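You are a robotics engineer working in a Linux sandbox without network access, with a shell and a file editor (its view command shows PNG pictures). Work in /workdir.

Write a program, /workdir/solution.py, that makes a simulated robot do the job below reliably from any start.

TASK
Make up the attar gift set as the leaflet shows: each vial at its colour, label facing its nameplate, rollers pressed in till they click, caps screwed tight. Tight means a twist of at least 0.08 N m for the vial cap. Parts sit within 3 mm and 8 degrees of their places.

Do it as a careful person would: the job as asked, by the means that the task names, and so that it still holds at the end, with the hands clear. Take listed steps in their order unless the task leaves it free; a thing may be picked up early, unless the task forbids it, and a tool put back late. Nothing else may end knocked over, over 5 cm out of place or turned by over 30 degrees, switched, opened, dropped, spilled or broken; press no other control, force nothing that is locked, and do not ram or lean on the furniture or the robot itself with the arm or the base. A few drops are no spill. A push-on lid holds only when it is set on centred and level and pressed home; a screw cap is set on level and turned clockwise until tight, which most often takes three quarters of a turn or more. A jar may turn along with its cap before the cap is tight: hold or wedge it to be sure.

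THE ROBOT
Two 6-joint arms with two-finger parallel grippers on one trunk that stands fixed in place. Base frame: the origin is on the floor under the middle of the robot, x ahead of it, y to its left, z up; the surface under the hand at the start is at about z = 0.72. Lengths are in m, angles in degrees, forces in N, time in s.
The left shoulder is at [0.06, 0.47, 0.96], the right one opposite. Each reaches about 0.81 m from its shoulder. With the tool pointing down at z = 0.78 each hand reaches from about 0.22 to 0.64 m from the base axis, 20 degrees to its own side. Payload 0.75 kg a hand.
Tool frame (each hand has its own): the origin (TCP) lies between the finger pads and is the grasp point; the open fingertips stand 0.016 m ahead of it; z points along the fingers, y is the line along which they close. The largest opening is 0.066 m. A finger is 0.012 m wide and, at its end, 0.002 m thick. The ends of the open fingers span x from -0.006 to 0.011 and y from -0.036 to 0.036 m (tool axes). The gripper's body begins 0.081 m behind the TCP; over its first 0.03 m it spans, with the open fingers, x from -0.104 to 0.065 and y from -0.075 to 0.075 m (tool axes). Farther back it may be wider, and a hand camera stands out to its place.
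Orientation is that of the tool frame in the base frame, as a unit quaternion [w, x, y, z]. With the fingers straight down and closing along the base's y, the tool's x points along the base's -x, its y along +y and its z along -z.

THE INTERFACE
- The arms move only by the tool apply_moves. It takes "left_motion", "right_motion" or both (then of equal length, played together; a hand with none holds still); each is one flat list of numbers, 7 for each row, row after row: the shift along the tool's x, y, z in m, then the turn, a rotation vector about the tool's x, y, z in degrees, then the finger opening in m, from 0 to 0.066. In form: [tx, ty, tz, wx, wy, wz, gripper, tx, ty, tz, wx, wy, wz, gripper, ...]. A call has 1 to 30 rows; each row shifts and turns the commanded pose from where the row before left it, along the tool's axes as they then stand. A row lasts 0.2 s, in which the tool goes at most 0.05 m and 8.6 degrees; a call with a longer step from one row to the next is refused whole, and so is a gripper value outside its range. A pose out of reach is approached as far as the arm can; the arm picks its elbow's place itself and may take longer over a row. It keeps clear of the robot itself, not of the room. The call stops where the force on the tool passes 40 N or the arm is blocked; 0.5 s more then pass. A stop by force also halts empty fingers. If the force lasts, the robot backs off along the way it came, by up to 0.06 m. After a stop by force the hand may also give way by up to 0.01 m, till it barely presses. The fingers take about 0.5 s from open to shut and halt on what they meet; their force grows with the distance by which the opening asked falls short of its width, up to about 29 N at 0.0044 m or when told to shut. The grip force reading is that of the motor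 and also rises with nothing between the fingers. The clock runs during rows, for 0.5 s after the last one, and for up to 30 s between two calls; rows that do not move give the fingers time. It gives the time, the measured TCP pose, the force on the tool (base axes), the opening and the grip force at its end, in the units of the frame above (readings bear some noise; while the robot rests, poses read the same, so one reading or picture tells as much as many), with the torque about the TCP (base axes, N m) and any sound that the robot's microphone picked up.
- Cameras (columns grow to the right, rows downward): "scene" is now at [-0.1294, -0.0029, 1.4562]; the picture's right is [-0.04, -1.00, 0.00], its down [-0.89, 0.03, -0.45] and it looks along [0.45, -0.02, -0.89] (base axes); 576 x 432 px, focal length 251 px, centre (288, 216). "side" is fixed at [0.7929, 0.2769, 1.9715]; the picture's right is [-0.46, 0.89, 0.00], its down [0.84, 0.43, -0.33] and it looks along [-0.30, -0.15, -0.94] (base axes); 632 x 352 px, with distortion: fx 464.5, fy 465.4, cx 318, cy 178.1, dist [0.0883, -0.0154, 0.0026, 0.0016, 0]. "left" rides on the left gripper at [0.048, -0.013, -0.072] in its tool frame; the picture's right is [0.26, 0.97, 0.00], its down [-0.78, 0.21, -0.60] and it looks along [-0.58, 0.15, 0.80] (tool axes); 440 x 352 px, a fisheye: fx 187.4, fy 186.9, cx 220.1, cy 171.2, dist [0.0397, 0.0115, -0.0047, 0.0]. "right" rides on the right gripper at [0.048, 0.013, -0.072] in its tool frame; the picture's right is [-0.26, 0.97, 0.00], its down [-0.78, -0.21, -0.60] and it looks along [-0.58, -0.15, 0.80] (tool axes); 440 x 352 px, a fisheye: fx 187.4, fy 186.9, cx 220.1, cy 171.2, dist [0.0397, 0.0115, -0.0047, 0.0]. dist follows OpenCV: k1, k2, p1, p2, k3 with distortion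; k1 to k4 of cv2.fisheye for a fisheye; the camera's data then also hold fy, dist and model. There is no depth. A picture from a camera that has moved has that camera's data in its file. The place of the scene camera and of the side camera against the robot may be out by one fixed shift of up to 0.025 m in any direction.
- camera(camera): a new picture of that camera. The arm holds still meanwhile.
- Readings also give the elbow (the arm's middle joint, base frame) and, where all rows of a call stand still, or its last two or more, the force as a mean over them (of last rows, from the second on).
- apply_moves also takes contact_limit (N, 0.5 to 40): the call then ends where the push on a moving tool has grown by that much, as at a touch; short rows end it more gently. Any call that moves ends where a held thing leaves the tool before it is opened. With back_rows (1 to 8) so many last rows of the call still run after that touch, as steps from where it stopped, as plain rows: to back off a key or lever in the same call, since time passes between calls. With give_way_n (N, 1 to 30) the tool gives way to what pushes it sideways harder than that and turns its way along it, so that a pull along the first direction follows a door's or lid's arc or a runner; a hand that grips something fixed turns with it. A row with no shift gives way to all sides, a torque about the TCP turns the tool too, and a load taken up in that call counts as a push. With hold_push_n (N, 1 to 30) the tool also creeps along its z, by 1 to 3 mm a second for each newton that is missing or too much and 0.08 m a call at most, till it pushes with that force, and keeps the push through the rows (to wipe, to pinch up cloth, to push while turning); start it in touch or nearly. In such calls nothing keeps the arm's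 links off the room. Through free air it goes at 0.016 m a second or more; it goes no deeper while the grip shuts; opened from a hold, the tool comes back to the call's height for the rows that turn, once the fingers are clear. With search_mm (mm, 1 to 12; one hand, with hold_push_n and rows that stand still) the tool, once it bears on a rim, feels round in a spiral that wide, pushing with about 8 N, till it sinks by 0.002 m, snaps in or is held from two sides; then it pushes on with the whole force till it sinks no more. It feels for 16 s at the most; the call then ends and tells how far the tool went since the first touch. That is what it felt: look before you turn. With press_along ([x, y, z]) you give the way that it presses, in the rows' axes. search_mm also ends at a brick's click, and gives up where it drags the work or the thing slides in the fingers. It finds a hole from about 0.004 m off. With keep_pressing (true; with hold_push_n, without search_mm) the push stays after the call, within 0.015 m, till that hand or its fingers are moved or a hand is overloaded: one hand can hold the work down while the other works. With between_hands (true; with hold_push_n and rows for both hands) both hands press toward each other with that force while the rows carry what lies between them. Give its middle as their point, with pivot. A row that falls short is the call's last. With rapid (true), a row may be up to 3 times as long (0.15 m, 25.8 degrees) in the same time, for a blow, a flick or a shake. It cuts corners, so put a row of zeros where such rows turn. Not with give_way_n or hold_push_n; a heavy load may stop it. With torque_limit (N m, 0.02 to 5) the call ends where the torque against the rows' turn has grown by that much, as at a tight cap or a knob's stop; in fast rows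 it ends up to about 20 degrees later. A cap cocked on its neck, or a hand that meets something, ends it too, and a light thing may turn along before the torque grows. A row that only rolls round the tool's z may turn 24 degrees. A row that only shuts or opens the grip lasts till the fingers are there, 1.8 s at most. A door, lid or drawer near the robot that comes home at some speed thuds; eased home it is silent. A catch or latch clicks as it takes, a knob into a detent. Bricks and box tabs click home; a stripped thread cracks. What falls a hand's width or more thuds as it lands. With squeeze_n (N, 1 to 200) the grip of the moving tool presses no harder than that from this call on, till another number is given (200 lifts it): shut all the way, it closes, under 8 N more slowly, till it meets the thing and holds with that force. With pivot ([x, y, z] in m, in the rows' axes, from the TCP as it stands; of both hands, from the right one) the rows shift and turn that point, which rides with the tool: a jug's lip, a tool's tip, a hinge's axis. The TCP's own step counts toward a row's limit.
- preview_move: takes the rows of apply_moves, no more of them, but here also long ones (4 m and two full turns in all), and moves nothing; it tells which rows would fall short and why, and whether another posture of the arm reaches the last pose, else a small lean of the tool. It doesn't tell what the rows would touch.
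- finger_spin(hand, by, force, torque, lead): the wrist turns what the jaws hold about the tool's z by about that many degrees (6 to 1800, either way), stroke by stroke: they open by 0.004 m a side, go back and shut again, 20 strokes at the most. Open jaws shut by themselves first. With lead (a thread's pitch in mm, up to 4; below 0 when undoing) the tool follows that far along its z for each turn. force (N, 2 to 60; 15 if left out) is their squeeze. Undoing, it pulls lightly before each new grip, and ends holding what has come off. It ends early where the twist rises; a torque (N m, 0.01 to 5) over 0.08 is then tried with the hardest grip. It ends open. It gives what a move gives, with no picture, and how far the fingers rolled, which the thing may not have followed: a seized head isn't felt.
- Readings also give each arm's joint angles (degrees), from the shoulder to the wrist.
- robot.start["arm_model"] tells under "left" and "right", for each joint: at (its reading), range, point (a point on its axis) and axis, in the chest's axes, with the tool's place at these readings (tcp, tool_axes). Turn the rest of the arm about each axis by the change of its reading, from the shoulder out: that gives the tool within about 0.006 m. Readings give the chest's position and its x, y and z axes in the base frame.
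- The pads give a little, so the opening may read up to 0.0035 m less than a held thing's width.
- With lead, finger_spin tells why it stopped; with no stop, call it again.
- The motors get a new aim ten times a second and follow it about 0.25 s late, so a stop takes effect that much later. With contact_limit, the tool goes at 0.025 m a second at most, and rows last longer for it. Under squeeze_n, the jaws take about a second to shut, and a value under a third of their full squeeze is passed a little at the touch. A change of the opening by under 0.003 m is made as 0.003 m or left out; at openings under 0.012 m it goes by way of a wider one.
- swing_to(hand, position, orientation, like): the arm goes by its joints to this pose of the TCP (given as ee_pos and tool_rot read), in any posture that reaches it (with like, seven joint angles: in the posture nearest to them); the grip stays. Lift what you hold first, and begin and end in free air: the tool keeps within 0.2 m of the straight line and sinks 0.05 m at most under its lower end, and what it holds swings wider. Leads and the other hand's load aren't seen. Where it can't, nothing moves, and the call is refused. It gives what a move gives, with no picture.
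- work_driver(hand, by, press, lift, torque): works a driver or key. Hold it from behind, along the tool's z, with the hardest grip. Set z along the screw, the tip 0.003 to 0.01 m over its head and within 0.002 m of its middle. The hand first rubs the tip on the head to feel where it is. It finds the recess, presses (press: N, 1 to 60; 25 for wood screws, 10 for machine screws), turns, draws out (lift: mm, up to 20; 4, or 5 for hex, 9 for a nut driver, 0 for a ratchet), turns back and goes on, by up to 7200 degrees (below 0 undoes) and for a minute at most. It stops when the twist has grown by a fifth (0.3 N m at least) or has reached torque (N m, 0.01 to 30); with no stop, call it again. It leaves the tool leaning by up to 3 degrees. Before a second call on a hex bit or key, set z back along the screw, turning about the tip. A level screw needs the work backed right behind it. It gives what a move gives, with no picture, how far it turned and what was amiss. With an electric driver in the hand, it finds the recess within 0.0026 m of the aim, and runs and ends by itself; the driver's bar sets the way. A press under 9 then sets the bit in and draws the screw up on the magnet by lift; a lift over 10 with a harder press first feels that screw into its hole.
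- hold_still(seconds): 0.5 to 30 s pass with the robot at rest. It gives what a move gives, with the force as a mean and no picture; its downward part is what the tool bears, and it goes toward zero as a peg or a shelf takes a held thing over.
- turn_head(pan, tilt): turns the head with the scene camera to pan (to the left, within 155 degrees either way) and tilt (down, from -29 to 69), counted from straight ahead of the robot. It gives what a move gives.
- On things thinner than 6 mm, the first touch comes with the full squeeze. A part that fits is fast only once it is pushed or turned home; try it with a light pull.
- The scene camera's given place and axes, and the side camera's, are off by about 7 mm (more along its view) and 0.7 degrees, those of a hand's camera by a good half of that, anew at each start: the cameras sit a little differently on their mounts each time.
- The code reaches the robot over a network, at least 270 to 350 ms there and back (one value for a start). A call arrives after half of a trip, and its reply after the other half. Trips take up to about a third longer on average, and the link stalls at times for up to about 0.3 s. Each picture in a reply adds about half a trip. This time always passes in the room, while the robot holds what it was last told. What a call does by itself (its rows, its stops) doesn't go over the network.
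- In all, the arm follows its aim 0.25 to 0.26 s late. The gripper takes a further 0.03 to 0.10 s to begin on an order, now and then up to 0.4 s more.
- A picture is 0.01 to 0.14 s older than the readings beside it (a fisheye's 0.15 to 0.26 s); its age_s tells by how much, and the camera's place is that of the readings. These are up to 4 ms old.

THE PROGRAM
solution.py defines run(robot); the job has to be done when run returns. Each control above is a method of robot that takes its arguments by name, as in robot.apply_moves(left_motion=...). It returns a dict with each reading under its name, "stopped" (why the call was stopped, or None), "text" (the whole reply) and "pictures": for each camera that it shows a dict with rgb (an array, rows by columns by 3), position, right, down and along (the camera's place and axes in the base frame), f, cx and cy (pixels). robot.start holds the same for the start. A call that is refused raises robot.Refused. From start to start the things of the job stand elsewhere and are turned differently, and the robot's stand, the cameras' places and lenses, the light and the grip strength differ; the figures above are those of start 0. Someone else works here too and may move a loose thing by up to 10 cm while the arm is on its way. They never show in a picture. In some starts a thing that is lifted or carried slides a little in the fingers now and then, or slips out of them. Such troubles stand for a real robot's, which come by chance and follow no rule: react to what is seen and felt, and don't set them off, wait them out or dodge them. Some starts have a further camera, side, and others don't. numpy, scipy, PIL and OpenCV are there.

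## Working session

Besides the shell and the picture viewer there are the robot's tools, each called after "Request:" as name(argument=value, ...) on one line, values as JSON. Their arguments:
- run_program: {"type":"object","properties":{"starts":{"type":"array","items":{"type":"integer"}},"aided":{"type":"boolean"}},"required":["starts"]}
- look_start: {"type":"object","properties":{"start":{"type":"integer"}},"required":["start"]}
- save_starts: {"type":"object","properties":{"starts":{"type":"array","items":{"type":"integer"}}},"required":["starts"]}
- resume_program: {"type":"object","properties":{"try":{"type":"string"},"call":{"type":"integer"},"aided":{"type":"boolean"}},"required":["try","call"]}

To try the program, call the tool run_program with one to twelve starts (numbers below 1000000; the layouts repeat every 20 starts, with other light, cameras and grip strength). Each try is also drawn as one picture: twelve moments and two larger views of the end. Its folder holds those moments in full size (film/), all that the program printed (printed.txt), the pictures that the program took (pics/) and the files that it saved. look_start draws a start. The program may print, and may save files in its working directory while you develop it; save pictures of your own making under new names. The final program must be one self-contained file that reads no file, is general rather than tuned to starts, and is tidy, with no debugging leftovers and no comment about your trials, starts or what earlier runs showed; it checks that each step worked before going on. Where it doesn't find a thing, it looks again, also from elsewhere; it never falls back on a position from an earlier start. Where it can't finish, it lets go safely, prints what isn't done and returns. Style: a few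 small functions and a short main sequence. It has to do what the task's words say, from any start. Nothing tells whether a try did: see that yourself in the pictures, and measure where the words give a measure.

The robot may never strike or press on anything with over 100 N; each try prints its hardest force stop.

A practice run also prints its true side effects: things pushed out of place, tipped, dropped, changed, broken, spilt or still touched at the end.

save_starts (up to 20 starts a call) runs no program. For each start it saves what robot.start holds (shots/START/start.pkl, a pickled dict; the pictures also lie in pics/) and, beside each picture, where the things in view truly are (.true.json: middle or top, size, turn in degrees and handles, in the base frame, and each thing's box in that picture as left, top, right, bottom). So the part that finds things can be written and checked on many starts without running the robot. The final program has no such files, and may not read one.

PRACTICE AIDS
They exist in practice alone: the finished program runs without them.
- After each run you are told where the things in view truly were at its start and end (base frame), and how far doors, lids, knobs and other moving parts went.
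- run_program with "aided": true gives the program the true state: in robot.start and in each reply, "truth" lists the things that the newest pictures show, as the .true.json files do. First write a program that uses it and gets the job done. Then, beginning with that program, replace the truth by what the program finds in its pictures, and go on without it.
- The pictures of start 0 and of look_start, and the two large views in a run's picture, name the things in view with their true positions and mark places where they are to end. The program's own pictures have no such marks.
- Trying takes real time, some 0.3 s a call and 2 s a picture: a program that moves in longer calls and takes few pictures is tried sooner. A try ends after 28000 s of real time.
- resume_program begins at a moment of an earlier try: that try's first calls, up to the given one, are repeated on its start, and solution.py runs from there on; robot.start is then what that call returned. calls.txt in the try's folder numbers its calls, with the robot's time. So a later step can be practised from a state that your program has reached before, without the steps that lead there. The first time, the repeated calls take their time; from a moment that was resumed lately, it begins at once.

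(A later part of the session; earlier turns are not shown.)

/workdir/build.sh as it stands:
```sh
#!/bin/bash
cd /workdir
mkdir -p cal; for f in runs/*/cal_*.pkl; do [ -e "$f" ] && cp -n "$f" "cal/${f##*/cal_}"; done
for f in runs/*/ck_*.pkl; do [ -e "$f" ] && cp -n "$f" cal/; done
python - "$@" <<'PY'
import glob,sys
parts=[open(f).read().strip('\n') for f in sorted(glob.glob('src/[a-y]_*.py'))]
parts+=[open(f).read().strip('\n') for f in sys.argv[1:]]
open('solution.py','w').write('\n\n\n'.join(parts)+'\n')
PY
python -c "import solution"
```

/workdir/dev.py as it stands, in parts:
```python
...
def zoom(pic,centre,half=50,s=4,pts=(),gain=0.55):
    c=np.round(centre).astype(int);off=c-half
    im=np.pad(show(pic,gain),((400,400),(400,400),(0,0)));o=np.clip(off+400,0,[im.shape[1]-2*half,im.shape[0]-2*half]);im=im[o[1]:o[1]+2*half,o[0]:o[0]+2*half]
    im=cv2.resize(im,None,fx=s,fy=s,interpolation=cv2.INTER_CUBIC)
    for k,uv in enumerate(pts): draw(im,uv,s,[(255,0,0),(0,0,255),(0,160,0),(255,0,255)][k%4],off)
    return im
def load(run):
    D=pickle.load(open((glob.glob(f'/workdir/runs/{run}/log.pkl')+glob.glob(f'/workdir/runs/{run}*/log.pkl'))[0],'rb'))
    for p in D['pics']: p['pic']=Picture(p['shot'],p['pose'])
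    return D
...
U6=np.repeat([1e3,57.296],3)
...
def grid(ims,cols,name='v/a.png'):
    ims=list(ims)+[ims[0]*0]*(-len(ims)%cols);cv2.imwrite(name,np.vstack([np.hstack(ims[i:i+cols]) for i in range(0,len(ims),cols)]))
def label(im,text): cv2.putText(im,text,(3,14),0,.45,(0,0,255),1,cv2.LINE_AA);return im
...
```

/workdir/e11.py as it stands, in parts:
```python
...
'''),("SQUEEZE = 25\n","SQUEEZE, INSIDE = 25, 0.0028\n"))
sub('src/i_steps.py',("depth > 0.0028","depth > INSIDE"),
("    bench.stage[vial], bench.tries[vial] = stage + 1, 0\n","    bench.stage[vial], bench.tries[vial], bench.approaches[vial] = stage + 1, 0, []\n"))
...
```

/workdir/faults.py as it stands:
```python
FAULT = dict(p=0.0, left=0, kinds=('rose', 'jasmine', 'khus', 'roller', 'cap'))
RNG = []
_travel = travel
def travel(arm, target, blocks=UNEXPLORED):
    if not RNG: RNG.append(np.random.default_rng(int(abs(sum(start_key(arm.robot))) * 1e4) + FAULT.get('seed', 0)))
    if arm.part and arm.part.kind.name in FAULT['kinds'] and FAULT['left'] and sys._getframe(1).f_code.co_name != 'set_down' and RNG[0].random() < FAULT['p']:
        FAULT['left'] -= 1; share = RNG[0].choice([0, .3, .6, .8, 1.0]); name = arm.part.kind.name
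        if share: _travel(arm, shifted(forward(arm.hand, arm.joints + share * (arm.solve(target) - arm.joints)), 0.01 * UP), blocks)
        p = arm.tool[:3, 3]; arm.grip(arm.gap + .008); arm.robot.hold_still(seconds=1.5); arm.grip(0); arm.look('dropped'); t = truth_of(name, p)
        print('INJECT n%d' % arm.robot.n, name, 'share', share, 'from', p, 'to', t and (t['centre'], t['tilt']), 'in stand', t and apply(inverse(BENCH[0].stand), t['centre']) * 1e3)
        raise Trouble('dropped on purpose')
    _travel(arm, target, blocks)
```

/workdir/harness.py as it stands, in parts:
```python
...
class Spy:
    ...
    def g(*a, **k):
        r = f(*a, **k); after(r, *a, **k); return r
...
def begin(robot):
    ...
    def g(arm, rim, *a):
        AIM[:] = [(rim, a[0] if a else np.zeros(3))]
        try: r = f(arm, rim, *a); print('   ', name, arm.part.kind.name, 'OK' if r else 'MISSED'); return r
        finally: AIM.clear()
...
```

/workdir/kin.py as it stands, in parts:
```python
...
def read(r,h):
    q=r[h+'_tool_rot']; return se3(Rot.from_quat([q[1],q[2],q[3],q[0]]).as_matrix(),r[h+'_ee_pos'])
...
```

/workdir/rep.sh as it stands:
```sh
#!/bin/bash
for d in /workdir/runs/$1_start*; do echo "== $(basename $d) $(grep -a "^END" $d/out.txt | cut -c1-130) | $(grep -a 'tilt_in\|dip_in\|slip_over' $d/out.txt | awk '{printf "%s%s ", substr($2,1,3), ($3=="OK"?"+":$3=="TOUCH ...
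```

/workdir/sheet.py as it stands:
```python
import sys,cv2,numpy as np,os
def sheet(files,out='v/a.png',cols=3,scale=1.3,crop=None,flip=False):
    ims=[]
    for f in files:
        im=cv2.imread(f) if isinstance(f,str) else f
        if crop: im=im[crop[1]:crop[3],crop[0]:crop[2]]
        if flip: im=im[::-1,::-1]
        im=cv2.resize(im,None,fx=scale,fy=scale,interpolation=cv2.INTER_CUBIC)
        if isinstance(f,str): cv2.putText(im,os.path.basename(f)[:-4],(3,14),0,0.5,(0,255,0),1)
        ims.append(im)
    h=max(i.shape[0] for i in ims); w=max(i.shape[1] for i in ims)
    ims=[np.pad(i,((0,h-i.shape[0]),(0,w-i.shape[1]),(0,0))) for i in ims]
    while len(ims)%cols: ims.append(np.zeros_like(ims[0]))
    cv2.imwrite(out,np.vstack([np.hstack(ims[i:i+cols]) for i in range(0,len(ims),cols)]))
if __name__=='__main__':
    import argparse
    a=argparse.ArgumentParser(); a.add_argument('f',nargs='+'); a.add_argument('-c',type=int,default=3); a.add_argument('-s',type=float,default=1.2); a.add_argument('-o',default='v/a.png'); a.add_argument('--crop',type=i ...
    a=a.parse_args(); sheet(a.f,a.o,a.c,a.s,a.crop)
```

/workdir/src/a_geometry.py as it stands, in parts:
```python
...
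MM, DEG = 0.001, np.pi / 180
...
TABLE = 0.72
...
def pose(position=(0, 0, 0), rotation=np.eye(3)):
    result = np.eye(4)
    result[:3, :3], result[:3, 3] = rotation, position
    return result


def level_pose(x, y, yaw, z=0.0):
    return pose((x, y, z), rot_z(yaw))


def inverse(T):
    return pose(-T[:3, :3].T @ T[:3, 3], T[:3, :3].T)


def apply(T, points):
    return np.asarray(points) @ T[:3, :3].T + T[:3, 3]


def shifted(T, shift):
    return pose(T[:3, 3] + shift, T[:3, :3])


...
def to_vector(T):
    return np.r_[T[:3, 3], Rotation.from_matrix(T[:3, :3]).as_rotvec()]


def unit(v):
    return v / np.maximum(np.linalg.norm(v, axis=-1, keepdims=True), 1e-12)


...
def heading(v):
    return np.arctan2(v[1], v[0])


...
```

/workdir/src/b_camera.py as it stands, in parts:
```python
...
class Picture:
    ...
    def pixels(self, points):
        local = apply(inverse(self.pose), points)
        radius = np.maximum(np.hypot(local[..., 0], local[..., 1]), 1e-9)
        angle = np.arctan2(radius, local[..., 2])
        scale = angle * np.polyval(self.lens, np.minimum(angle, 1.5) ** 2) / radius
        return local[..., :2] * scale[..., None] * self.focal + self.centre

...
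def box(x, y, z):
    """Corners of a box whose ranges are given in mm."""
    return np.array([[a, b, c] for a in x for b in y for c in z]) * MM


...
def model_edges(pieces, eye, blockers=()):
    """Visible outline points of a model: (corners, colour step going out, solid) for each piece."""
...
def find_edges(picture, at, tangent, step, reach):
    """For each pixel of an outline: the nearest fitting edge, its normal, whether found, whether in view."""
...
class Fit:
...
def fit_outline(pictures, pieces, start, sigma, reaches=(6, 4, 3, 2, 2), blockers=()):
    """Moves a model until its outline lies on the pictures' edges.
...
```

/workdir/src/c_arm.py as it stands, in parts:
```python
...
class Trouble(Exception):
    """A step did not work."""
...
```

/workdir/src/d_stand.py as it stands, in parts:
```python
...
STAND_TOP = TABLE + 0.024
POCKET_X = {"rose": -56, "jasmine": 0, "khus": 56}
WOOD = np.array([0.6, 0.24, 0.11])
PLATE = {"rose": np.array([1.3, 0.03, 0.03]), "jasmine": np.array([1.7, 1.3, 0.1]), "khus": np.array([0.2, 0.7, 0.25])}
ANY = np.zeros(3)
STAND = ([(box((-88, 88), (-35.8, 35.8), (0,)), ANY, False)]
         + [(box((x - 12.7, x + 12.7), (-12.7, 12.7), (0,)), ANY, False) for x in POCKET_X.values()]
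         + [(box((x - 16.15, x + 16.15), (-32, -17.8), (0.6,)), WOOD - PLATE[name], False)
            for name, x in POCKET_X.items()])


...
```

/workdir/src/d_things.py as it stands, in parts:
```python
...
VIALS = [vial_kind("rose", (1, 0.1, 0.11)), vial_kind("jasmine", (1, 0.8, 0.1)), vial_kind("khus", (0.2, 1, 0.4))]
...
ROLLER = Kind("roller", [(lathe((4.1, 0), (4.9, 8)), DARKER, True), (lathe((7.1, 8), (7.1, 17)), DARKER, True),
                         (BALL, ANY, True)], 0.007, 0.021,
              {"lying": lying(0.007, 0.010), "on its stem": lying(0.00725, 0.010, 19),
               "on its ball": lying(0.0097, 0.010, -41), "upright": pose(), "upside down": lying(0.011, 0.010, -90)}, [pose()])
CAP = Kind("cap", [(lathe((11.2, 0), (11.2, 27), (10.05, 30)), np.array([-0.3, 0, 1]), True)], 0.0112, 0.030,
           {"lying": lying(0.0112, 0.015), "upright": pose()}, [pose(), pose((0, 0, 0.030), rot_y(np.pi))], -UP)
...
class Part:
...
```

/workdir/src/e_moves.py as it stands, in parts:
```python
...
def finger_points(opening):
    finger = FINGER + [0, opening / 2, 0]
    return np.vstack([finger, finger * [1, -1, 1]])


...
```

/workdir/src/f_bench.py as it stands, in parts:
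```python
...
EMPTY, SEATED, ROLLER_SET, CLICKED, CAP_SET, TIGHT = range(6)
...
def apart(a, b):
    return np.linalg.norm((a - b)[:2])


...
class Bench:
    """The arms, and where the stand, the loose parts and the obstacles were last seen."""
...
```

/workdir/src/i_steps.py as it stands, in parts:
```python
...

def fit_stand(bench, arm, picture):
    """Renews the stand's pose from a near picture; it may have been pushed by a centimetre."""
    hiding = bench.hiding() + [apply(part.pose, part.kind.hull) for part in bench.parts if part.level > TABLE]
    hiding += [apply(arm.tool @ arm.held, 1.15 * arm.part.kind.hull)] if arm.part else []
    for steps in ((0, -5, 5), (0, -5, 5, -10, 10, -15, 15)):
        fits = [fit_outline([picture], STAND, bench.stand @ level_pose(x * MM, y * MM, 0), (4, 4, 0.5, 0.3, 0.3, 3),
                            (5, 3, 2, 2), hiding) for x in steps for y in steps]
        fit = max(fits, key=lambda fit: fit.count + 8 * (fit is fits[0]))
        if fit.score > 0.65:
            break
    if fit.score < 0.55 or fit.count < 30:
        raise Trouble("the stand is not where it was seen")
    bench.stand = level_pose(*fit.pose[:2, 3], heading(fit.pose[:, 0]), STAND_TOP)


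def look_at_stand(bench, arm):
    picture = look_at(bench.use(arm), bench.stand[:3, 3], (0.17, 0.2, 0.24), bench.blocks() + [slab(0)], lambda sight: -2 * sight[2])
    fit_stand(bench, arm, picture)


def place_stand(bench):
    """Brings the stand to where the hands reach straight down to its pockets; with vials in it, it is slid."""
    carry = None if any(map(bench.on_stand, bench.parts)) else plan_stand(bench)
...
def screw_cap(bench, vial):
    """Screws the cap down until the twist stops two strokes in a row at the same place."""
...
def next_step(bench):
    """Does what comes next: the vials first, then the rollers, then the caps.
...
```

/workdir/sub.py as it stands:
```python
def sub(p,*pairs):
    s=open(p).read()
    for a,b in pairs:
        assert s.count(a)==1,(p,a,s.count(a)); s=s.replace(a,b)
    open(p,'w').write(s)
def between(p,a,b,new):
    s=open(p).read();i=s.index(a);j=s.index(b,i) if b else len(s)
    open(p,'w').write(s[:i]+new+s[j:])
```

```bash
cd /workdir && ls runs/040_start4*/log.pkl runs/042*/log.pkl; grep -a -v "torque grew" runs/042_start48/out.txt | sed 's/  */ /g' | cut -c1-160 | head -50; cat t64.py; df -h . | tail -1
```

```text
runs/042_start48/log.pkl
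restore 0.00040000000000004095 /workdir/cal/ck_793.1000_0.4047_0.4706_0.9847_0.3848_-0.0411_0.8573.pkl 793.1
 inspected(3, True) roller n7 est [386.16 354.22 727.12] tilt 90 yaw 90 true-est [ 4.84 0.78 -0.12] tilt 90 yaw -90.0
PLAN roller left final pitch 50 cost 4.6 [0.39 0.34 0.73] [ 0.4 -0.1 0.78] cam z -0.64 0.77
 again 0.31 [-0.22 -3.63 -0.56]
 held roller n23 est [408.91 -48.83 816.28] tilt 2 yaw -107 true-est [4.09 1.83 1.72] tilt 1 yaw 72.0
 fit stand n23 est [382.61 -43.36 732. ] tilt 0 yaw -76 true-est [4.39 1.36 0. ] tilt 0 yaw -76.0
 axis n23 neck score 0.80 [0.47 0.53]
 dip_in roller TOUCH n32 calls 8 depth 0.8 ahead 0.6 left 1.1 Fz 7.4
 held roller n35 est [411.61 -52.55 822.09] tilt 0 yaw -106 true-est [2.39 1.55 0.91] tilt 1 yaw 72.0
 fit stand n35 est [384.49 -43.93 732. ] tilt 0 yaw -75 true-est [2.51 1.93 0. ] tilt 0 yaw -76.0
 axis n35 neck score 0.81 [-0.11 0.07]
 dip_in roller MISSED n44 calls 8 depth -0.0 ahead 1.2 left -0.0 Fz 7.1
 held roller n47 est [413.18 -53.2 826.76] tilt 1 yaw -106 true-est [2.82 2.2 0.24] tilt 1 yaw 72.0
 fit stand n47 est [384.03 -44.33 732. ] tilt 0 yaw -76 true-est [2.97 2.33 0. ] tilt 0 yaw -76.0
 axis n47 neck score 0.88 [ 0.34 -0.13]
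 dip_in roller MISSED n53 calls 5 depth 0.2 ahead 0.9 left 0.6 Fz 7.0
 held roller n56 est [412.71 -52.91 826.33] tilt 0 yaw -106 true-est [ 3.29 1.91 -0.33] tilt 1 yaw 72.0
 fit stand n56 est [383.37 -43.95 732. ] tilt 0 yaw -76 true-est [3.63 1.95 0. ] tilt 0 yaw -76.0
 axis n56 neck score 0.80 [ 0.39 -0.31]
 dip_in roller MISSED n63 calls 6 depth 0.2 ahead 1.1 left 0.4 Fz 6.1
 held roller n66 est [412.3 -52.86 822.91] tilt 1 yaw -106 true-est [3.7 1.86 0.09] tilt 2 yaw 72.0
 fit stand n66 est [383.6 -43.78 732. ] tilt 0 yaw -76 true-est [3.4 1.78 0. ] tilt 0 yaw -76.0
 axis n66 neck score 0.74 [ 0.44 -0.38]
 dip_in roller MISSED n75 calls 8 depth -0.0 ahead 1.1 left 0.5 Fz 6.7
 held roller n78 est [410.65 -53.31 824.56] tilt 0 yaw -106 true-est [ 3.35 1.31 -0.56] tilt 2 yaw 72.0
 fit stand n78 est [383.29 -43.78 732. ] tilt 0 yaw -76 true-est [3.71 1.78 0. ] tilt 0 yaw -76.0
 axis n78 neck score 0.76 [ 0.37 -0.76]
 dip_in roller OK n87 calls 8 depth 5.2 ahead -0.6 left -2.0 Fz 4.6
 released roller n91 est [396.81 -97.99 793.32] tilt 0 yaw -106 true-est [ 3.19 1.99 -1.32] tilt 0 yaw 71.0
CHECKPOINT 332 call 424 t 1055.1
 fit stand n95 est [382.78 -43.27 732. ] tilt 0 yaw -77 true-est [4.22 1.27 0. ] tilt 0 yaw -76.0
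 axis n95 roller score 0.93 [0.09 0.26]
 [105] ['heard: snap']
CHECKPOINT 333 call 439 t 1083.1
 fit stand n110 est [382.9 -42.13 732. ] tilt 0 yaw -76 true-est [4.1 0.13 0. ] tilt 0 yaw -76.0
END [3, 3, 3] troubles 0 yaws [0, 0, 0] z [758, 758, 758, 791, 791, 791]
import glob,re,sys,numpy as np
num=lambda s:[float(x) for x in re.findall(r'-?\d+\.?\d*(?:e-?\d+)?',s)]
for f in sorted(sum([glob.glob('runs/%s_start*/out.txt'%r) for r in sys.argv[1:]],[])):
    cur=None;out=[]
    for l in open(f,errors='ignore'):
        if l.startswith('PLAN roller') and 'final' in l:
            w=l.split();b=re.findall(r'\[(.*?)\]',l);e=np.array(num(b[1]));sh=np.array([.06,.47 if w[2]=='left' else -.47])
            cur=dict(h='%s %s p%s r%.2f'%(f[5:8]+f[14:-8],w[2][0],w[5],np.linalg.norm(e[:2]-sh)),d=[]);out.append(cur)
        elif 'dip_in' in l and cur:
            m=re.search(r'roller (\w+) n\d+ calls (\d+) depth (\S+) ahead (\S+) left (\S+)',l)
            if m: cur['d'].append((m[1][0],)+tuple(float(x) for x in m.groups()[1:]))
    for c in out:
        d=c['d'][1:]
        if d: print(c['h'],''.join(x[0] for x in d).replace('M','-').replace('O','+').ljust(8),'touch %.1f'%c['d'][0][2],'ahead %.1f left %.1f calls %.1f'%tuple(np.mean([(x[3],x[4],x[1]) for x in d],0)),'depth',' '.join('%.1f'%x[2] for x in d))
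/dev/vda        252G  3.3G   78G   4% /ls: cannot access 'runs/040_start4*/log.pkl': No such file or directory
```

```bash
cd /workdir && python t64.py 040 041 042 | grep -v "^04048" ; python t64.py 040 | grep "^04048" | head -5
```

```text
04040 l p65 r0.61 +        touch 2.1 ahead 0.6 left 0.2 calls 6.0 depth 3.4
04040 l p55 r0.59 +        touch 1.2 ahead -0.2 left -0.3 calls 8.0 depth 5.6
04040 l p55 r0.56 +        touch 1.1 ahead -0.3 left -0.3 calls 6.0 depth 5.0
04041 l p55 r0.57 +        touch 1.8 ahead 0.7 left 0.4 calls 8.0 depth 3.6
04041 l p55 r0.59 +        touch 2.4 ahead 0.2 left -0.8 calls 8.0 depth 3.9
04041 r p55 r0.53 +        touch 1.5 ahead 0.2 left -0.7 calls 3.0 depth 2.8
04042 l p45 r0.66 ---+     touch 5.0 ahead 1.6 left 0.5 calls 5.2 depth -0.9 1.2 -2.7 3.4
04042 l p55 r0.61 +        touch 2.0 ahead 0.2 left -0.8 calls 8.0 depth 3.9
04042 l p55 r0.56 +        touch 0.8 ahead 0.4 left -0.6 calls 7.0 depth 4.6
04043 l p50 r0.64 +        touch 0.0 ahead -0.1 left -0.9 calls 6.0 depth 6.5
04043 l p65 r0.53 +        touch 1.2 ahead 0.3 left 0.1 calls 4.0 depth 4.9
04044 l p55 r0.56 +        touch 1.1 ahead 0.4 left 0.0 calls 8.0 depth 4.9
04044 l p55 r0.50 -+       touch 1.7 ahead 1.0 left 0.3 calls 7.0 depth 0.2 3.8
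04044 l p45 r0.61 -------- touch 4.2 ahead 1.1 left 0.6 calls 5.8 depth 1.0 0.5 -0.7 1.3 -0.4 -0.1 0.2 -0.2
04044 l p45 r0.61 +        touch 2.3 ahead 0.2 left 0.1 calls 4.0 depth 3.7
04045 l p65 r0.59 +        touch 0.8 ahead 1.3 left 0.6 calls 8.0 depth 3.5
04045 l p55 r0.53 +        touch 2.4 ahead 0.0 left 0.5 calls 6.0 depth 4.5
04045 l p55 r0.58 +        touch 0.6 ahead -1.1 left -0.9 calls 6.0 depth 6.1
04046 r p55 r0.52 -+       touch -0.9 ahead -0.1 left -0.4 calls 7.5 depth 0.0 5.1
04046 l p65 r0.58 +        touch 0.3 ahead 0.3 left 0.1 calls 6.0 depth 4.9
04046 l p65 r0.63 ---+     touch 0.9 ahead 1.0 left 1.8 calls 7.8 depth 0.2 -0.2 0.2 4.2
04047 l p55 r0.66 +        touch -0.3 ahead 0.1 left -1.3 calls 8.0 depth 4.1
04047 l p55 r0.64 +        touch -0.7 ahead -0.2 left -1.4 calls 8.0 depth 6.9
04047 l p55 r0.61 +        touch 0.2 ahead 0.6 left -0.4 calls 8.0 depth 4.8
04049 l p55 r0.53 +        touch 0.6 ahead 0.8 left -0.6 calls 8.0 depth 4.7
04049 r p55 r0.52 +        touch 1.3 ahead -0.2 left 0.4 calls 8.0 depth 4.2
04049 l p55 r0.65 +        touch 1.4 ahead 0.2 left -0.5 calls 6.0 depth 5.8
04143 r p55 r0.49 +        touch -2.4 ahead 0.2 left 1.1 calls 8.0 depth 5.8
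04248 l p50 r0.66 ----+    touch 0.8 ahead 0.7 left -0.1 calls 7.0 depth -0.0 0.2 0.2 -0.0 5.2
04048 l p65 r0.55 --+      touch 1.0 ahead 0.6 left 1.5 calls 6.0 depth -0.0 0.4 5.3
04048 r p55 r0.54 +        touch 1.1 ahead -0.1 left 0.5 calls 8.0 depth 4.2
04048 l p45 r0.66 -------- touch 2.5 ahead 1.2 left 0.4 calls 6.5 depth 1.7 1.3 -0.3 -0.1 -0.1 -0.0 0.3 -0.5
04048 l p45 r0.66 -------- touch 3.0 ahead 1.5 left 0.7 calls 6.1 depth 0.7 0.1 -0.2 -0.1 0.0 0.5 -0.4 -0.5
04048 l p45 r0.66 -------- touch 2.7 ahead 1.0 left 0.5 calls 6.4 depth 2.1 -0.0 -0.2 2.1 -0.3 1.8 -0.5 -0.5
```

```bash
cd /workdir && cat > exp.py <<'E'
def main(robot):
    bench, extra = begin(robot)
    try: next_step(bench)
    except Trouble as e: print('TROUBLE', e)
    print('END')
E
./build.sh harness.py faults.py exp.py
```

```text
(no output)
```

Request:
resume_program(try="040_start47", call=666, aided=true)

```text
start 47: the program ran to its end; ended at 1477 s after 26 calls; force stops 0; side effects: none; picture: runs/043_start47/film.png
truly, at the start (base frame, m): attar gift stand middle [0.403, -0.008, 0.732], turned -180.0 degrees; rose attar vial middle [0.477, -0.293, 0.75], turned 173.0 degrees; jasmine attar vial middle [0.384, -0.173, 0.75], turned -121.0 degrees; khus attar vial middle [0.26, -0.127, 0.75], turned -56.0 degrees; roller plug middle [0.517, 0.098, 0.727], turned 145.0 degrees; vial cap middle [0.321, 0.139, 0.731], turned 136.0 degrees; roller plug middle [0.602, 0.213, 0.727], turned -107.0 degrees; vial cap middle [0.357, 0.078, 0.731], turned -29.0 degrees; roller plug middle [0.282, -0.001, 0.727], turned -122.0 degrees; vial cap middle [0.342, 0.284, 0.731], turned -42.0 degrees; leaflet middle [0.75, 0.073, 0.853], turned -96.0 degrees
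truly, at the end (base frame, m): attar gift stand middle [0.384, -0.083, 0.732], turned -178.0 degrees; rose attar vial middle [0.441, -0.082, 0.758], turned -178.0 degrees; jasmine attar vial middle [0.384, -0.084, 0.758], turned -178.0 degrees; khus attar vial middle [0.329, -0.085, 0.758], turned -178.0 degrees; vial cap middle [0.321, 0.139, 0.731], turned 136.0 degrees; vial cap middle [0.441, -0.082, 0.796], turned 77.0 degrees; roller plug middle [0.329, -0.085, 0.791], turned 85.0 degrees; vial cap middle [0.384, -0.084, 0.796], turned 51.0 degrees; new dial middle [0.49, -0.49, 0.727], turned -90.0 degrees; knurled dome nut middle [0.42, -0.74, 0.784], turned -90.0 degrees; minute hand middle [0.439, -0.74, 0.774], turned -90.0 degrees; leaflet middle [0.75, 0.073, 0.853], turned -96.0 degrees; hour hand middle [0.432, -0.74, 0.765], turned -90.0 degrees; knurled ring nut middle [0.42, -0.74, 0.757], turned -90.0 degrees; stained dial middle [0.42, -0.74, 0.757], turned -90.0 degrees; onyx clock case middle [0.414, -0.74, 0.752], turned -90.0 degrees
[ 1.1  -2.5  -9.01] tilt 0 yaw 77.0
END
```

```bash
cd /workdir && grep -a -v "torque grew" runs/043_start47/out.txt | sed 's/  */ /g' | cut -c1-160 | head -8; grep -a -B8 "TROUBLE n595" runs/040_start47/out.txt | sed 's/  */ /g' | cut -c1-160;  cat > exp.py <<'E'
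def main(robot):
    bench, extra = begin(robot)
    try: screw_cap(bench, VIALS[1])
    except Trouble as e: print('TROUBLE', e)
    print('END')
E
./build.sh harness.py faults.py exp.py
```

```text
restore 0.0004999999999999921 /workdir/cal/ck_1425.9000_0.3890_-0.0761_0.8533_0.3955_-0.4777_0.9782.pkl 1425.9
 inspected(3, True) cap n6 est [352.22 81.36 732.98] tilt 90 yaw 152 true-est [ 4.78 -3.36 -1.98] tilt 90 yaw -29.0
PLAN cap left final pitch 60 cost 2.1 [0.37 0.07 0.73] [ 0.44 -0.08 0.78] cam z -0.50 0.87
 again 0.89 [-1.03 1.28 0.88]
 held cap n16 est [437.87 -13.98 819.81] tilt 3 yaw -104 true-est [ 4.13 -4.02 -0.81] tilt 2 yaw 76.0
 fit stand n16 est [381.11 -80.45 732. ] tilt 0 yaw -176 true-est [ 2.89 -2.55 0. ] tilt 0 yaw -178.0
 axis n16 roller score 0.69 [ 0.27 -0.76]
 n20 edge out 1.3 side 1.9 z 13.1 Fz 2.0
 inspected(3, True) cap n558 est [331.9 288.57 732.43] tilt 90 yaw 139 true-est [10.1 -4.57 -1.43] tilt 90 yaw -42.0
PLAN cap left stage pitch 90 cost 6.7 [0.34 0.28 0.73] [0.38 0.17 0.73] cam z -0.00 0.00
 again 0.95 [0.18 0.63 0.65]
 released cap n577 est [388.66 178.76 735.22] tilt 90 yaw 30 true-est [ 5.34 -5.76 -4.22] tilt 90 yaw 119.0
 inspected(3, True) cap n583 est [387.79 179.27 732.08] tilt 90 yaw 30 true-est [ 6.21 -6.27 -1.08] tilt 90 yaw 119.0
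PLAN cap left final pitch 60 cost 0.6 [0.37 0.17 0.73] [ 0.44 -0.08 0.78] cam z -0.50 0.87
 again 0.91 [ 0.36 -0.68 1.1 ]
 held cap n595 est [447.4 -18.69 820.95] tilt 1 yaw -102 true-est [ 3.6 -5.31 -0.95] tilt 1 yaw 59.0
TROUBLE n595 the stand is not where it was seen
```

Request:
resume_program(try="040_start47", call=666, aided=true)

```text
start 47: the program ran to its end; ended at 1475 s after 24 calls; force stops 0; side effects: none; picture: runs/044_start47/film.png
truly, at the start (base frame, m): attar gift stand middle [0.403, -0.008, 0.732], turned -180.0 degrees; rose attar vial middle [0.477, -0.293, 0.75], turned 173.0 degrees; jasmine attar vial middle [0.384, -0.173, 0.75], turned -121.0 degrees; khus attar vial middle [0.26, -0.127, 0.75], turned -56.0 degrees; roller plug middle [0.517, 0.098, 0.727], turned 145.0 degrees; vial cap middle [0.321, 0.139, 0.731], turned 136.0 degrees; roller plug middle [0.602, 0.213, 0.727], turned -107.0 degrees; vial cap middle [0.357, 0.078, 0.731], turned -29.0 degrees; roller plug middle [0.282, -0.001, 0.727], turned -122.0 degrees; vial cap middle [0.342, 0.284, 0.731], turned -42.0 degrees; leaflet middle [0.75, 0.073, 0.853], turned -96.0 degrees
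truly, at the end (base frame, m): attar gift stand middle [0.392, -0.071, 0.732], turned -175.0 degrees; rose attar vial middle [0.447, -0.067, 0.758], turned -175.0 degrees; jasmine attar vial middle [0.392, -0.072, 0.758], turned -175.0 degrees; khus attar vial middle [0.336, -0.076, 0.758], turned -175.0 degrees; vial cap middle [0.321, 0.139, 0.731], turned 136.0 degrees; roller plug middle [0.447, -0.067, 0.791], turned 126.0 degrees; vial cap middle [0.357, 0.078, 0.731], turned -29.0 degrees; roller plug middle [0.336, -0.076, 0.791], turned 87.0 degrees; vial cap middle [0.392, -0.072, 0.796], turned -88.0 degrees; leaflet middle [0.75, 0.073, 0.853], turned -96.0 degrees; new dial middle [0.49, -0.49, 0.727], turned -90.0 degrees
E no cap stands on the jasmine vial
END
```

```bash
cd /workdir && export OMP_NUM_THREADS=1 && grep -a -v "torque grew" runs/044_start47/out.txt | sed 's/  */ /g' | cut -c1-160 | head -8; cat > t67.py <<'E'
from dev import *
D=load('044_start47')
ims=[]
for p in D['pics']:
    pic=p['pic']; stand=p['stand']
    hid=[apply(stand@pose((x*MM,0,0)), box((-13, 13), (-13, 13), (0, (45, 58, 70)[s // 2]))) for x,s in zip((-56,0,56),p['stage']) if s]
    steps=(0,-5,5,-10,10,-15,15)
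    fits=[fit_outline([pic], STAND, stand @ level_pose(x * MM, y * MM, 0), (4, 4, 0.5, 0.3, 0.3, 3),(5, 3, 2, 2), hid) for x in steps for y in steps]
    best=max(fits,key=lambda f:f.count)
    pts=[]
    for f in (fits[0],best):
        print(p['n'],f.count,'%.2f'%f.score,to_vector(inverse(stand)@f.pose)*U6)
        e=model_edges(STAND,apply(inverse(f.pose),pic.eye),[apply(inverse(f.pose),b) for b in hid])[0]
        pts.append(pic.pixels(apply(f.pose,e)))
    ims.append(zoom(pic,np.array([220,176]),176,2,pts))
grid(ims,2)
E
python t67.py
```

```text
restore 0.0004999999999999921 /workdir/cal/ck_1425.9000_0.3890_-0.0761_0.8533_0.3955_-0.4777_0.9782.pkl 1425.9
 fit stand n3 est [381.31 -79.52 732. ] tilt 0 yaw -177 true-est [ 2.69 -3.48 0. ] tilt 0 yaw -178.0
 axis n3 cap score 0.80 [0.09 0.74]
 turned n15 150 before: cap [0.384, -0.084, 0.796] 51.0 0 vial [0.384, -0.084, 0.758] -178.0 stand [0.384, -0.083, 0.732] -178.0 tool [383.91 -79.92 807.68]
 fit stand n17 est [399.79 -80.06 732. ] tilt 0 yaw -177 true-est [-15.79 -2.94 0. ] tilt 0 yaw -178.0
 axis n17 cap score 0.49 [1.99 1.92]
TROUBLE no cap stands on the jasmine vial
END
3 141 0.94 [-0.1   0.26  0.32 -0.54  0.12 -0.24]
3 143 0.95 [-0.07  0.26  0.35 -0.54  0.17 -0.22]
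17 132 0.58 [-0.38  1.36  0.3  -0.77  0.07 -0.21]
17 157 0.57 [-18.42   1.6    2.15  -0.48  -0.2   -0.1 ]
```

View /workdir/v/a.png

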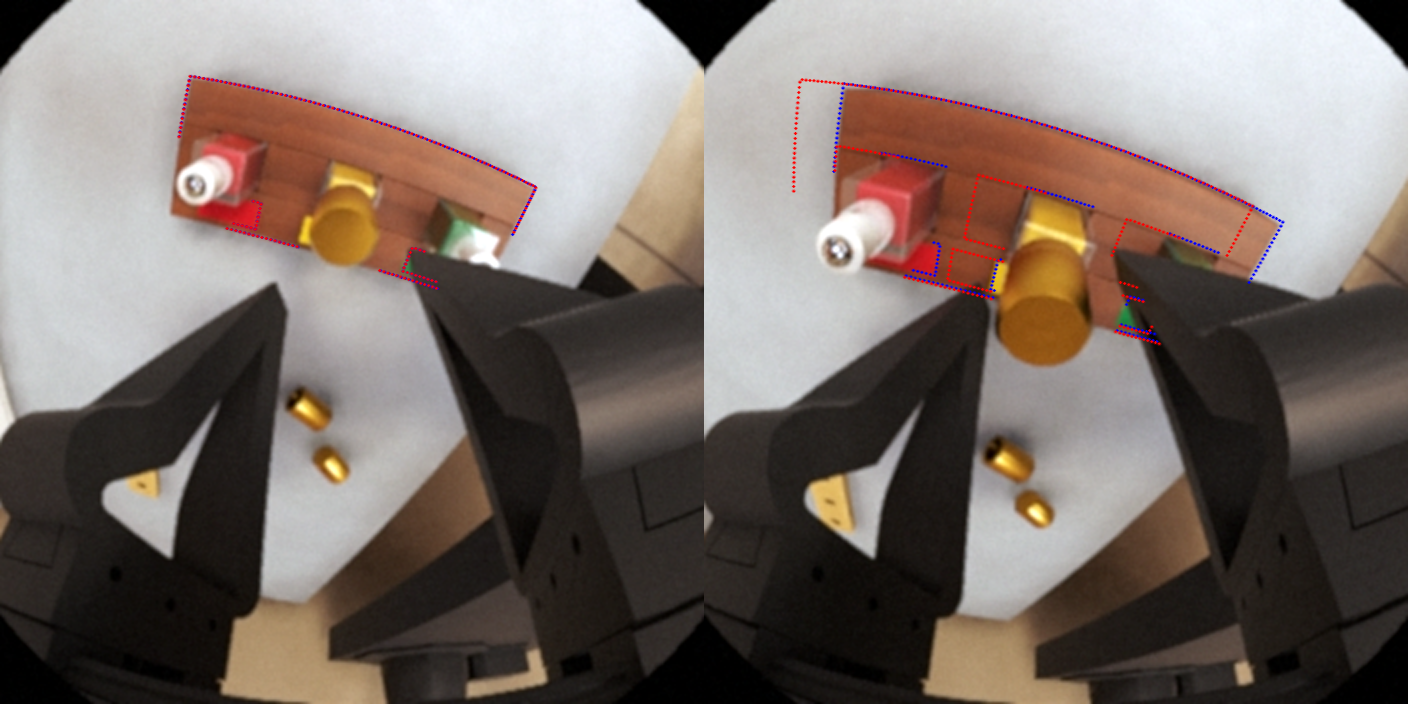

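```bash
cd /workdir && export OMP_NUM_THREADS=1 && ls runs/*/log.pkl | tr '\n' ' ' | sed 's/runs\///g; s/\/log.pkl//g'; cat > t68.py <<'E'
from dev import *
def fits_for(p,new):
    pic=p['pic']; stand=p['stand']
    hid=[apply(pose((x*MM,0,0)), box((-13, 13), (-13, 13), (0, (45, 58, 70)[s // 2]))) for x,s in zip((-56,0,56),p['stage']) if s]
    K={k.name:k for k in VIALS+[ROLLER,CAP]}
    other=[apply(p['tool']@p['held'],1.15*K[p['kind']].hull)] if p['kind'] in K else []
    pieces=[pc for pc,s in zip(STAND,[0,*p['stage'],0,0,0]) if not(s and new)]
    out=[]
    for x,y in ((0,0),(-5,0),(5,0),(0,5),(0,-5),(15,0),(-15,0),(10,0),(-10,0),(0,10),(0,-10)):
        st=stand@level_pose(x*MM,y*MM,0)
        out.append(fit_outline([pic],pieces,st,(4, 4, 0.5, 0.3, 0.3, 3),(5, 3, 2, 2),[apply(st if new else stand,h) for h in hid]+other))
    return out
R=[]
for run in sys.argv[1:]:
    D=load(run)
    for p in D['pics']:
        if p.get('stand') is None or isinstance(p['stand'],list) or not any(k in p['tag'] for k in('screw_cap','sight_neck','press_roller','seat_vial<')) or not any(p['stage']): continue
        row=[]
        for new in (0,1):
            F=fits_for(p,new); f=F[0]
            wrong=[g for g in F if np.linalg.norm((g.pose-f.pose)[:2,3])>.004]
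            w=max(wrong,key=lambda g:g.count) if wrong else Fit(0,0,0,0)
            row+=[f.score,f.count,w.score,w.count]
        R.append(row)
        if min(row[0],row[4])<.66 or row[3]>row[1]-5 or row[7]>row[5]-5: print(run,p['n'],p['tag'][:12],np.array(row))
R=np.array(R);print(len(R),np.percentile(R,[1,10,50],0))
E
python t68.py 041_start43 042_start48 043_start47 044_start47
```

```text
003_start0 004_start0 004_start7 004_start9 005_start7 006_start9 007_start14 007_start4 008_start14 008_start4 008_start7 009_start0 009_start1 009_start12 009_start15 009_start16 009_start19 009_start2 009_start3 009_start5 009_start6 009_start7 009_start9 010_start0 010_start4 010_start7 010_start9 011_start0 011_start3 011_start6 011_start9 012_start0 013_start0 014_start0 015_start6 017_start0 018_start0 019_start0 020_start0 021_start0 023_start1 024_start1 025_start1 026_start1 027_start1 028_start1 029_start1 030_start1 031_start20 031_start21 031_start22 031_start23 031_start24 031_start25 031_start26 031_start27 031_start28 031_start29 032_start30 032_start31 032_start32 032_start33 032_start34 032_start35 032_start36 032_start37 032_start38 032_start39 034_start25 036_start20 036_start21 036_start22 036_start23 036_start24 036_start26 036_start27 036_start33 036_start35 036_start36 037_start23 038_start25 038_start28 038_start30 038_start32 041_start43 042_start48 043_start47 044_start47 043_start47 16 sight_neck<s [ 0.56 80.    0.42 63.    0.56 80.    0.41 61.  ]
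044_start47 3 screw_cap<ma [  0.94 141.     0.68 137.     0.94 141.     0.78 130.  ]
044_start47 17 screw_cap<ma [  0.58 132.     0.57 157.     0.73 133.     0.67 133.  ]
14 [[  0.56  68.39   0.43  52.26   0.58  67.13   0.42  52.  ]
 [  0.65  71.3    0.47  55.2    0.75  68.9    0.5   52.6 ]
 [  0.91 106.5    0.53  81.     0.92 106.5    0.62  77.  ]]
```

```bash
cd /workdir && export OMP_NUM_THREADS=1 && (python t68.py 036_start2{0,1,2,3,4,6,7} 036_start3{3,5,6} > v/o1.txt 2>&1 & python t68.py 032_start3{0,1,2,3,4,5,6,7,8,9} > v/o2.txt 2>&1; wait; tail -n 28 v/o1.txt; tail -n 12 v/o2.txt); cat > t69.py <<'E'
from dev import *
ims=[]
for a in sys.argv[1:]:
    run,n=a.split(':');D=load(run);p=[p for p in D['pics'] if p['n']==int(n)][0]
    pic=p['pic']; stand=p['stand']
    hid=[apply(stand@pose((x*MM,0,0)), box((-13, 13), (-13, 13), (0, (45, 58, 70)[s // 2]))) for x,s in zip((-56,0,56),p['stage']) if s]
    K={k.name:k for k in VIALS+[ROLLER,CAP]}
    hid+=[apply(p['tool']@p['held'],1.15*K[p['kind']].hull)] if p['kind'] in K else []
    pieces=[pc for pc,s in zip(STAND,[0,*p['stage'],0,0,0]) if not s]
    f=fit_outline([pic],pieces,stand,(4, 4, 0.5, 0.3, 0.3, 3),(5, 3, 2, 2),hid)
    e,al,st=model_edges(pieces,apply(inverse(f.pose),pic.eye),[apply(inverse(f.pose),b) for b in hid])
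    uv=pic.pixels(apply(f.pose,e));tg=unit(pic.pixels(apply(f.pose,e+1e-4*al))-uv)
    edge,nr,found,iv=find_edges(pic,uv,tg,st,2);ok=found&(abs(((edge-uv)*nr).sum(1))<.7)
    ims.append(label(zoom(pic,(uv[iv].min(0)+uv[iv].max(0))/2,120,3,[uv[ok],uv[iv&~found],uv[:0],uv[found&~ok]]),a+' %.2f'%f.score))
grid(ims,2)
E
python t69.py 043_start47:16 044_start47:17
```

```text
Traceback (most recent call last):
  File "/workdir/t68.py", line 26, in <module>
    R=np.array(R);print(len(R),np.percentile(R,[1,10,50],0))
                               ~~~~~~~~~~~~~^^^^^^^^^^^^^^^
IndexError: index -1 is out of bounds for axis 0 with size 0
    r = func(a, **kwargs)
    result = _quantile(arr,
                       quantiles=q,
    ...<2 lines>...
                       out=out,
                       weights=wgt)
    slices_having_nans = np.isnan(arr[-1, ...])
                                  ~~~^^^^^^^^^
IndexError: index -1 is out of bounds for axis 0 with size 0
```

View /workdir/v/a.png

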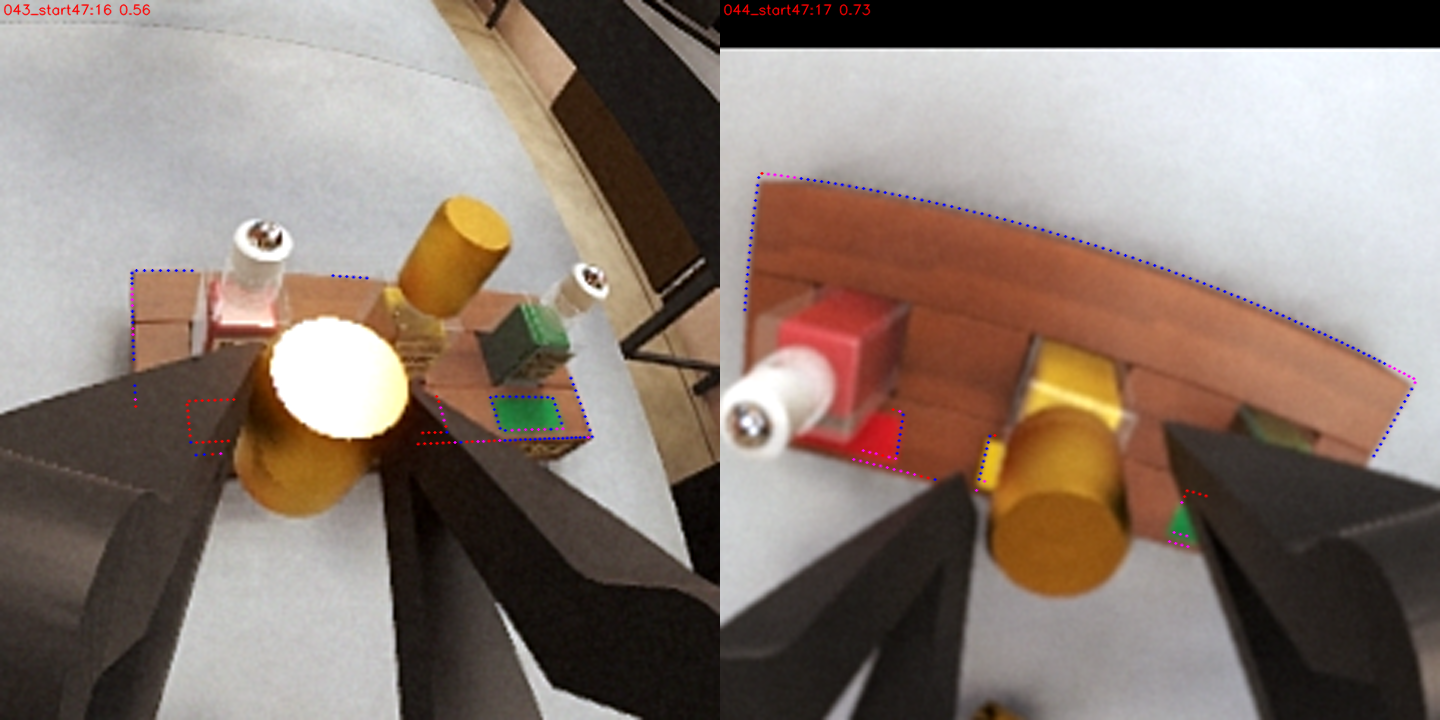

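```bash
cd /workdir && export OMP_NUM_THREADS=1 && cp -r src src_044 && cat > e12.py <<'E'
from sub import *
sub('src/d_stand.py',('''STAND = ([(box((-88, 88), (-35.8, 35.8), (0,)), ANY, False)]
         + [(box((x - 12.7, x + 12.7), (-12.7, 12.7), (0,)), ANY, False) for x in POCKET_X.values()]
         + [(box((x - 16.15, x + 16.15), (-32, -17.8), (0.6,)), WOOD - PLATE[name], False)
            for name, x in POCKET_X.items()])
''','''POCKETS = {name: (box((x - 12.7, x + 12.7), (-12.7, 12.7), (0,)), ANY, False) for name, x in POCKET_X.items()}
STAND_FACE = [(box((-88, 88), (-35.8, 35.8), (0,)), ANY, False)] + [
    (box((x - 16.15, x + 16.15), (-32, -17.8), (0.6,)), WOOD - PLATE[name], False) for name, x in POCKET_X.items()]
STAND = STAND_FACE + list(POCKETS.values())
'''))
between('src/i_steps.py','def fit_stand(','def look_at_stand(','''def fit_stand(bench, arm, picture):
    """Renews the stand's pose from a near picture; it may have been pushed by a centimetre."""
    def fit_from(x, y):
        shift = bench.stand[:3, :3] @ (x * MM, y * MM, 0)
        return fit_outline([picture], pieces, shifted(bench.stand, shift), (4, 4, 0.5, 0.3, 0.3, 3), (5, 3, 2, 2),
                           hiding + [body + shift for body in bench.hiding()])

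    pieces = STAND_FACE + [POCKETS[vial.name] for vial in VIALS if bench.stage[vial] == EMPTY]
    hiding = [apply(arm.tool, finger[finger[:, 2] > -0.035]) for finger in np.split(finger_points(arm.gap), 2)]
    hiding += [apply(part.pose, part.kind.hull) for part in bench.parts if part.level > TABLE]
    hiding += [apply(arm.tool @ arm.held, 1.15 * arm.part.kind.hull)] if arm.part else []
    for steps in ((0, -5, 5), (0, -5, 5, -10, 10, -15, 15)):
        fit = max((fit_from(x, y) for x in steps for y in steps),
                  key=lambda fit: fit.count * fit.score - 0.5 * apart(fit.pose[:, 3], bench.stand[:, 3]) / MM)
        if fit.score > 0.65:
            break
    if fit.score < 0.55 or fit.count < 30:
        raise Trouble("the stand is not where it was seen")
    bench.stand = level_pose(*fit.pose[:2, 3], heading(fit.pose[:, 0]), STAND_TOP)


''')
E
cat sub.py; python e12.py; sed -n 1,32p src/i_steps.py | tail -8; cat > t68.py <<'E'
from dev import *
import types
K={k.name:k for k in VIALS+[ROLLER,CAP]}
OLD={};exec(open('src_044/i_steps.py').read(),globals(),OLD)
_fo=fit_outline;LAST=[]
def fit_outline(*a,**k):
    r=_fo(*a,**k);LAST.append(r);return r
def trial(f,p,off):
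    b=Bench.__new__(Bench);b.stand=p['stand']@level_pose(*off);b.stage=dict(zip(VIALS,p['stage']));b.parts=[]
    arm=types.SimpleNamespace(tool=p['tool'],gap=p['gap'],held=p['held'],part=Part(K[p['kind']],0) if p['kind'] in K else None)
    LAST.clear()
    try: f(b,arm,p['pic'])
    except Trouble: return None,max(LAST,key=lambda r:r.count)
    return b.stand,min(LAST,key=lambda r:apart(r.pose[:,3],b.stand[:,3]))
R=[];rng=np.random.default_rng(0)
for run in sys.argv[1:]:
    for p in load(run)['pics']:
        if p.get('stand') is None or isinstance(p['stand'],list) or not any(k in p['tag'] for k in('screw_cap','sight_neck','press_roller','seat_vial<')): continue
        row=[];off=np.r_[rng.normal(0,.005,2),rng.normal(0,.02)];far=np.r_[unit(rng.normal(size=2))*rng.uniform(.025,.08),0]
        for f in (OLD['fit_stand'],fit_stand):
            T,r=trial(f,p,(0,0,0));T2,_=trial(f,p,off);T3,_=trial(f,p,far)
            d=lambda a,b:-1 if a is None or b is None else apart(a[:,3],b[:,3])*1e3
            row+=[r.score,r.count,d(T,p['stand']),d(T,T2),d(T,T3)]
        R.append(row)
        if row[5]<.66 or not 0<=row[8]<2 or row[9]>2: print(run,p['n'],p['tag'][:8],np.array(row),off[:2]*1e3)
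R=np.array(R);print(len(R),np.percentile(R[:,[0,1,5,6]],[1,10,50],0).T);print('near bad',[((R[:,k]>2).sum(),(R[:,k]<0).sum()) for k in (3,8)],'far false',[(R[:,k]>2).sum() for k in (4,9)])
E
(python t68.py 037_start23 038_start25 038_start28 041_start43 > v/o1.txt 2>&1 & python t68.py 038_start30 038_start32 042_start48 043_start47 044_start47 > v/o2.txt 2>&1; wait; tail -n 22 v/o1.txt; tail -n 22 v/o2.txt)
```

```text
def sub(p,*pairs):
    s=open(p).read()
    for a,b in pairs:
        assert s.count(a)==1,(p,a,s.count(a)); s=s.replace(a,b)
    open(p,'w').write(s)
def between(p,a,b,new):
    s=open(p).read();i=s.index(a);j=s.index(b,i) if b else len(s)
    open(p,'w').write(s[:i]+new+s[j:])
    bench.stand = level_pose(*fit.pose[:2, 3], heading(fit.pose[:, 0]), STAND_TOP)


def look_at_stand(bench, arm):
    picture = look_at(bench.use(arm), bench.stand[:3, 3], (0.17, 0.2, 0.24), bench.blocks() + [slab(0)], lambda sight: -2 * sight[2])
    fit_stand(bench, arm, picture)


Traceback (most recent call last):
  File "/workdir/t68.py", line 21, in <module>
    T,r=trial(f,p,(0,0,0));T2,_=trial(f,p,off);T3,_=trial(f,p,far)
        ~~~~~^^^^^^^^^^^^^
  File "/workdir/t68.py", line 14, in trial
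    return b.stand,min(LAST,key=lambda r:apart(r.pose[:,3],b.stand[:,3]))
                   ~~~^^^^^^^^^^^^^^^^^^^^^^^^^^^^^^^^^^^^^^^^^^^^^^^^^^^
ValueError: min() iterable argument is empty
Traceback (most recent call last):
  File "/workdir/t68.py", line 21, in <module>
    T,r=trial(f,p,(0,0,0));T2,_=trial(f,p,off);T3,_=trial(f,p,far)
        ~~~~~^^^^^^^^^^^^^
  File "/workdir/t68.py", line 14, in trial
    return b.stand,min(LAST,key=lambda r:apart(r.pose[:,3],b.stand[:,3]))
                   ~~~^^^^^^^^^^^^^^^^^^^^^^^^^^^^^^^^^^^^^^^^^^^^^^^^^^^
ValueError: min() iterable argument is empty
```

```bash
cd /workdir && export OMP_NUM_THREADS=1 && sed -i 's/^def trial(f,p,off):/import dev;dev.fit_outline=fit_outline\ndef trial(f,p,off):/' t68.py && (timeout 560 python t68.py 037_start23 038_start25 038_start28 041_start43 > v/o1.txt 2>&1 & timeout 560 python t68.py 038_start30 038_start32 042_start48 043_start47 044_start47 > v/o2.txt 2>&1; wait; tail -n 22 v/o1.txt; tail -n 22 v/o2.txt)
```

```text
037_start23 99 seat_via [  0.93 212.     0.5    0.19   7.11   0.95 217.     0.49   0.05   7.58] [6.52 4.74]
041_start43 140 sight_ne [  0.94 142.     0.65   0.01  -1.     1.   141.     0.61   0.02  25.69] [-5.05 -1.05]
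7 [[  0.8    0.85   0.9 ]
 [142.66 148.6  201.  ]
 [  0.91   0.91   0.95]
 [141.18 142.8  185.  ]]
near bad [(np.int64(0), np.int64(0)), (np.int64(0), np.int64(0))] far false [np.int64(1), np.int64(2)]
042_start48 35 sight_ne [ 0.84 81.    1.97  0.13 -1.    0.88 92.    1.85  0.04 10.06] [6.52 4.74]
044_start47 3 screw_ca [  0.94 141.     0.28   0.06  14.43   0.95 169.     0.31   0.03   9.96] [9.01 6.58]
044_start47 17 screw_ca [  0.57 157.    18.49  15.43  -1.     0.76 132.     1.58   2.01  24.73] [-6.44  1.98]
10 [[ 0.56  0.57  0.91]
 [68.27 70.7  79.5 ]
 [ 0.76  0.81  0.93]
 [79.45 83.5  93.5 ]]
near bad [(np.int64(1), np.int64(0)), (np.int64(1), np.int64(0))] far false [np.int64(1), np.int64(3)]
```

```bash
cd /workdir && for r in 031 032 036 038 039; do ./rep.sh $r | grep -a "^==" | sed 's/END.*turns//' | sed 's/1[45][0-9] /F/g' | cut -c4-70; done | awk '{printf "%s | ", $0} NR%3==0 {print ""}'
```

```text
031_start20  | | turns  | 031_start21  | | turns  | 031_start22  | | turns  | 
031_start23  | | turns  | 031_start24  | | turns  | 031_start25  | | turns  | 
031_start26  | | turns  | 031_start27  | | turns  | 031_start28  | | turns  | 
031_start29  | | turns  | 032_start30  | | turns  | 032_start31  | | turns  | 
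032_start32  | | turns  | 032_start33  | | turns  | 032_start34  | | turns  | 
032_start35  | | turns  | 032_start36  | | turns  | 032_start37  | | turns  | 
032_start38  | | turns  | 032_start39  | | turns  | 036_start20   | 
036_start21   | 036_start22  | | turns  | 036_start23   | 
036_start24   | 036_start26   | 036_start27   | 
036_start33   | 036_start35  | | turns  | 036_start36   | 
038_start25  | | turns  | 038_start28  | | turns  | 038_start30  | | turns  | 
038_start32  | | turns  | 039_start25   | 039_start28  FFFFFF6 5 FFFFFF7 FFFFFF2 2  | 
039_start30  FFFFFF18 14 FFFFFF4 FFFFFF4  | 039_start32  FFFFFF11 11 FFFFF134 15 FFFFF137 20  | 
```

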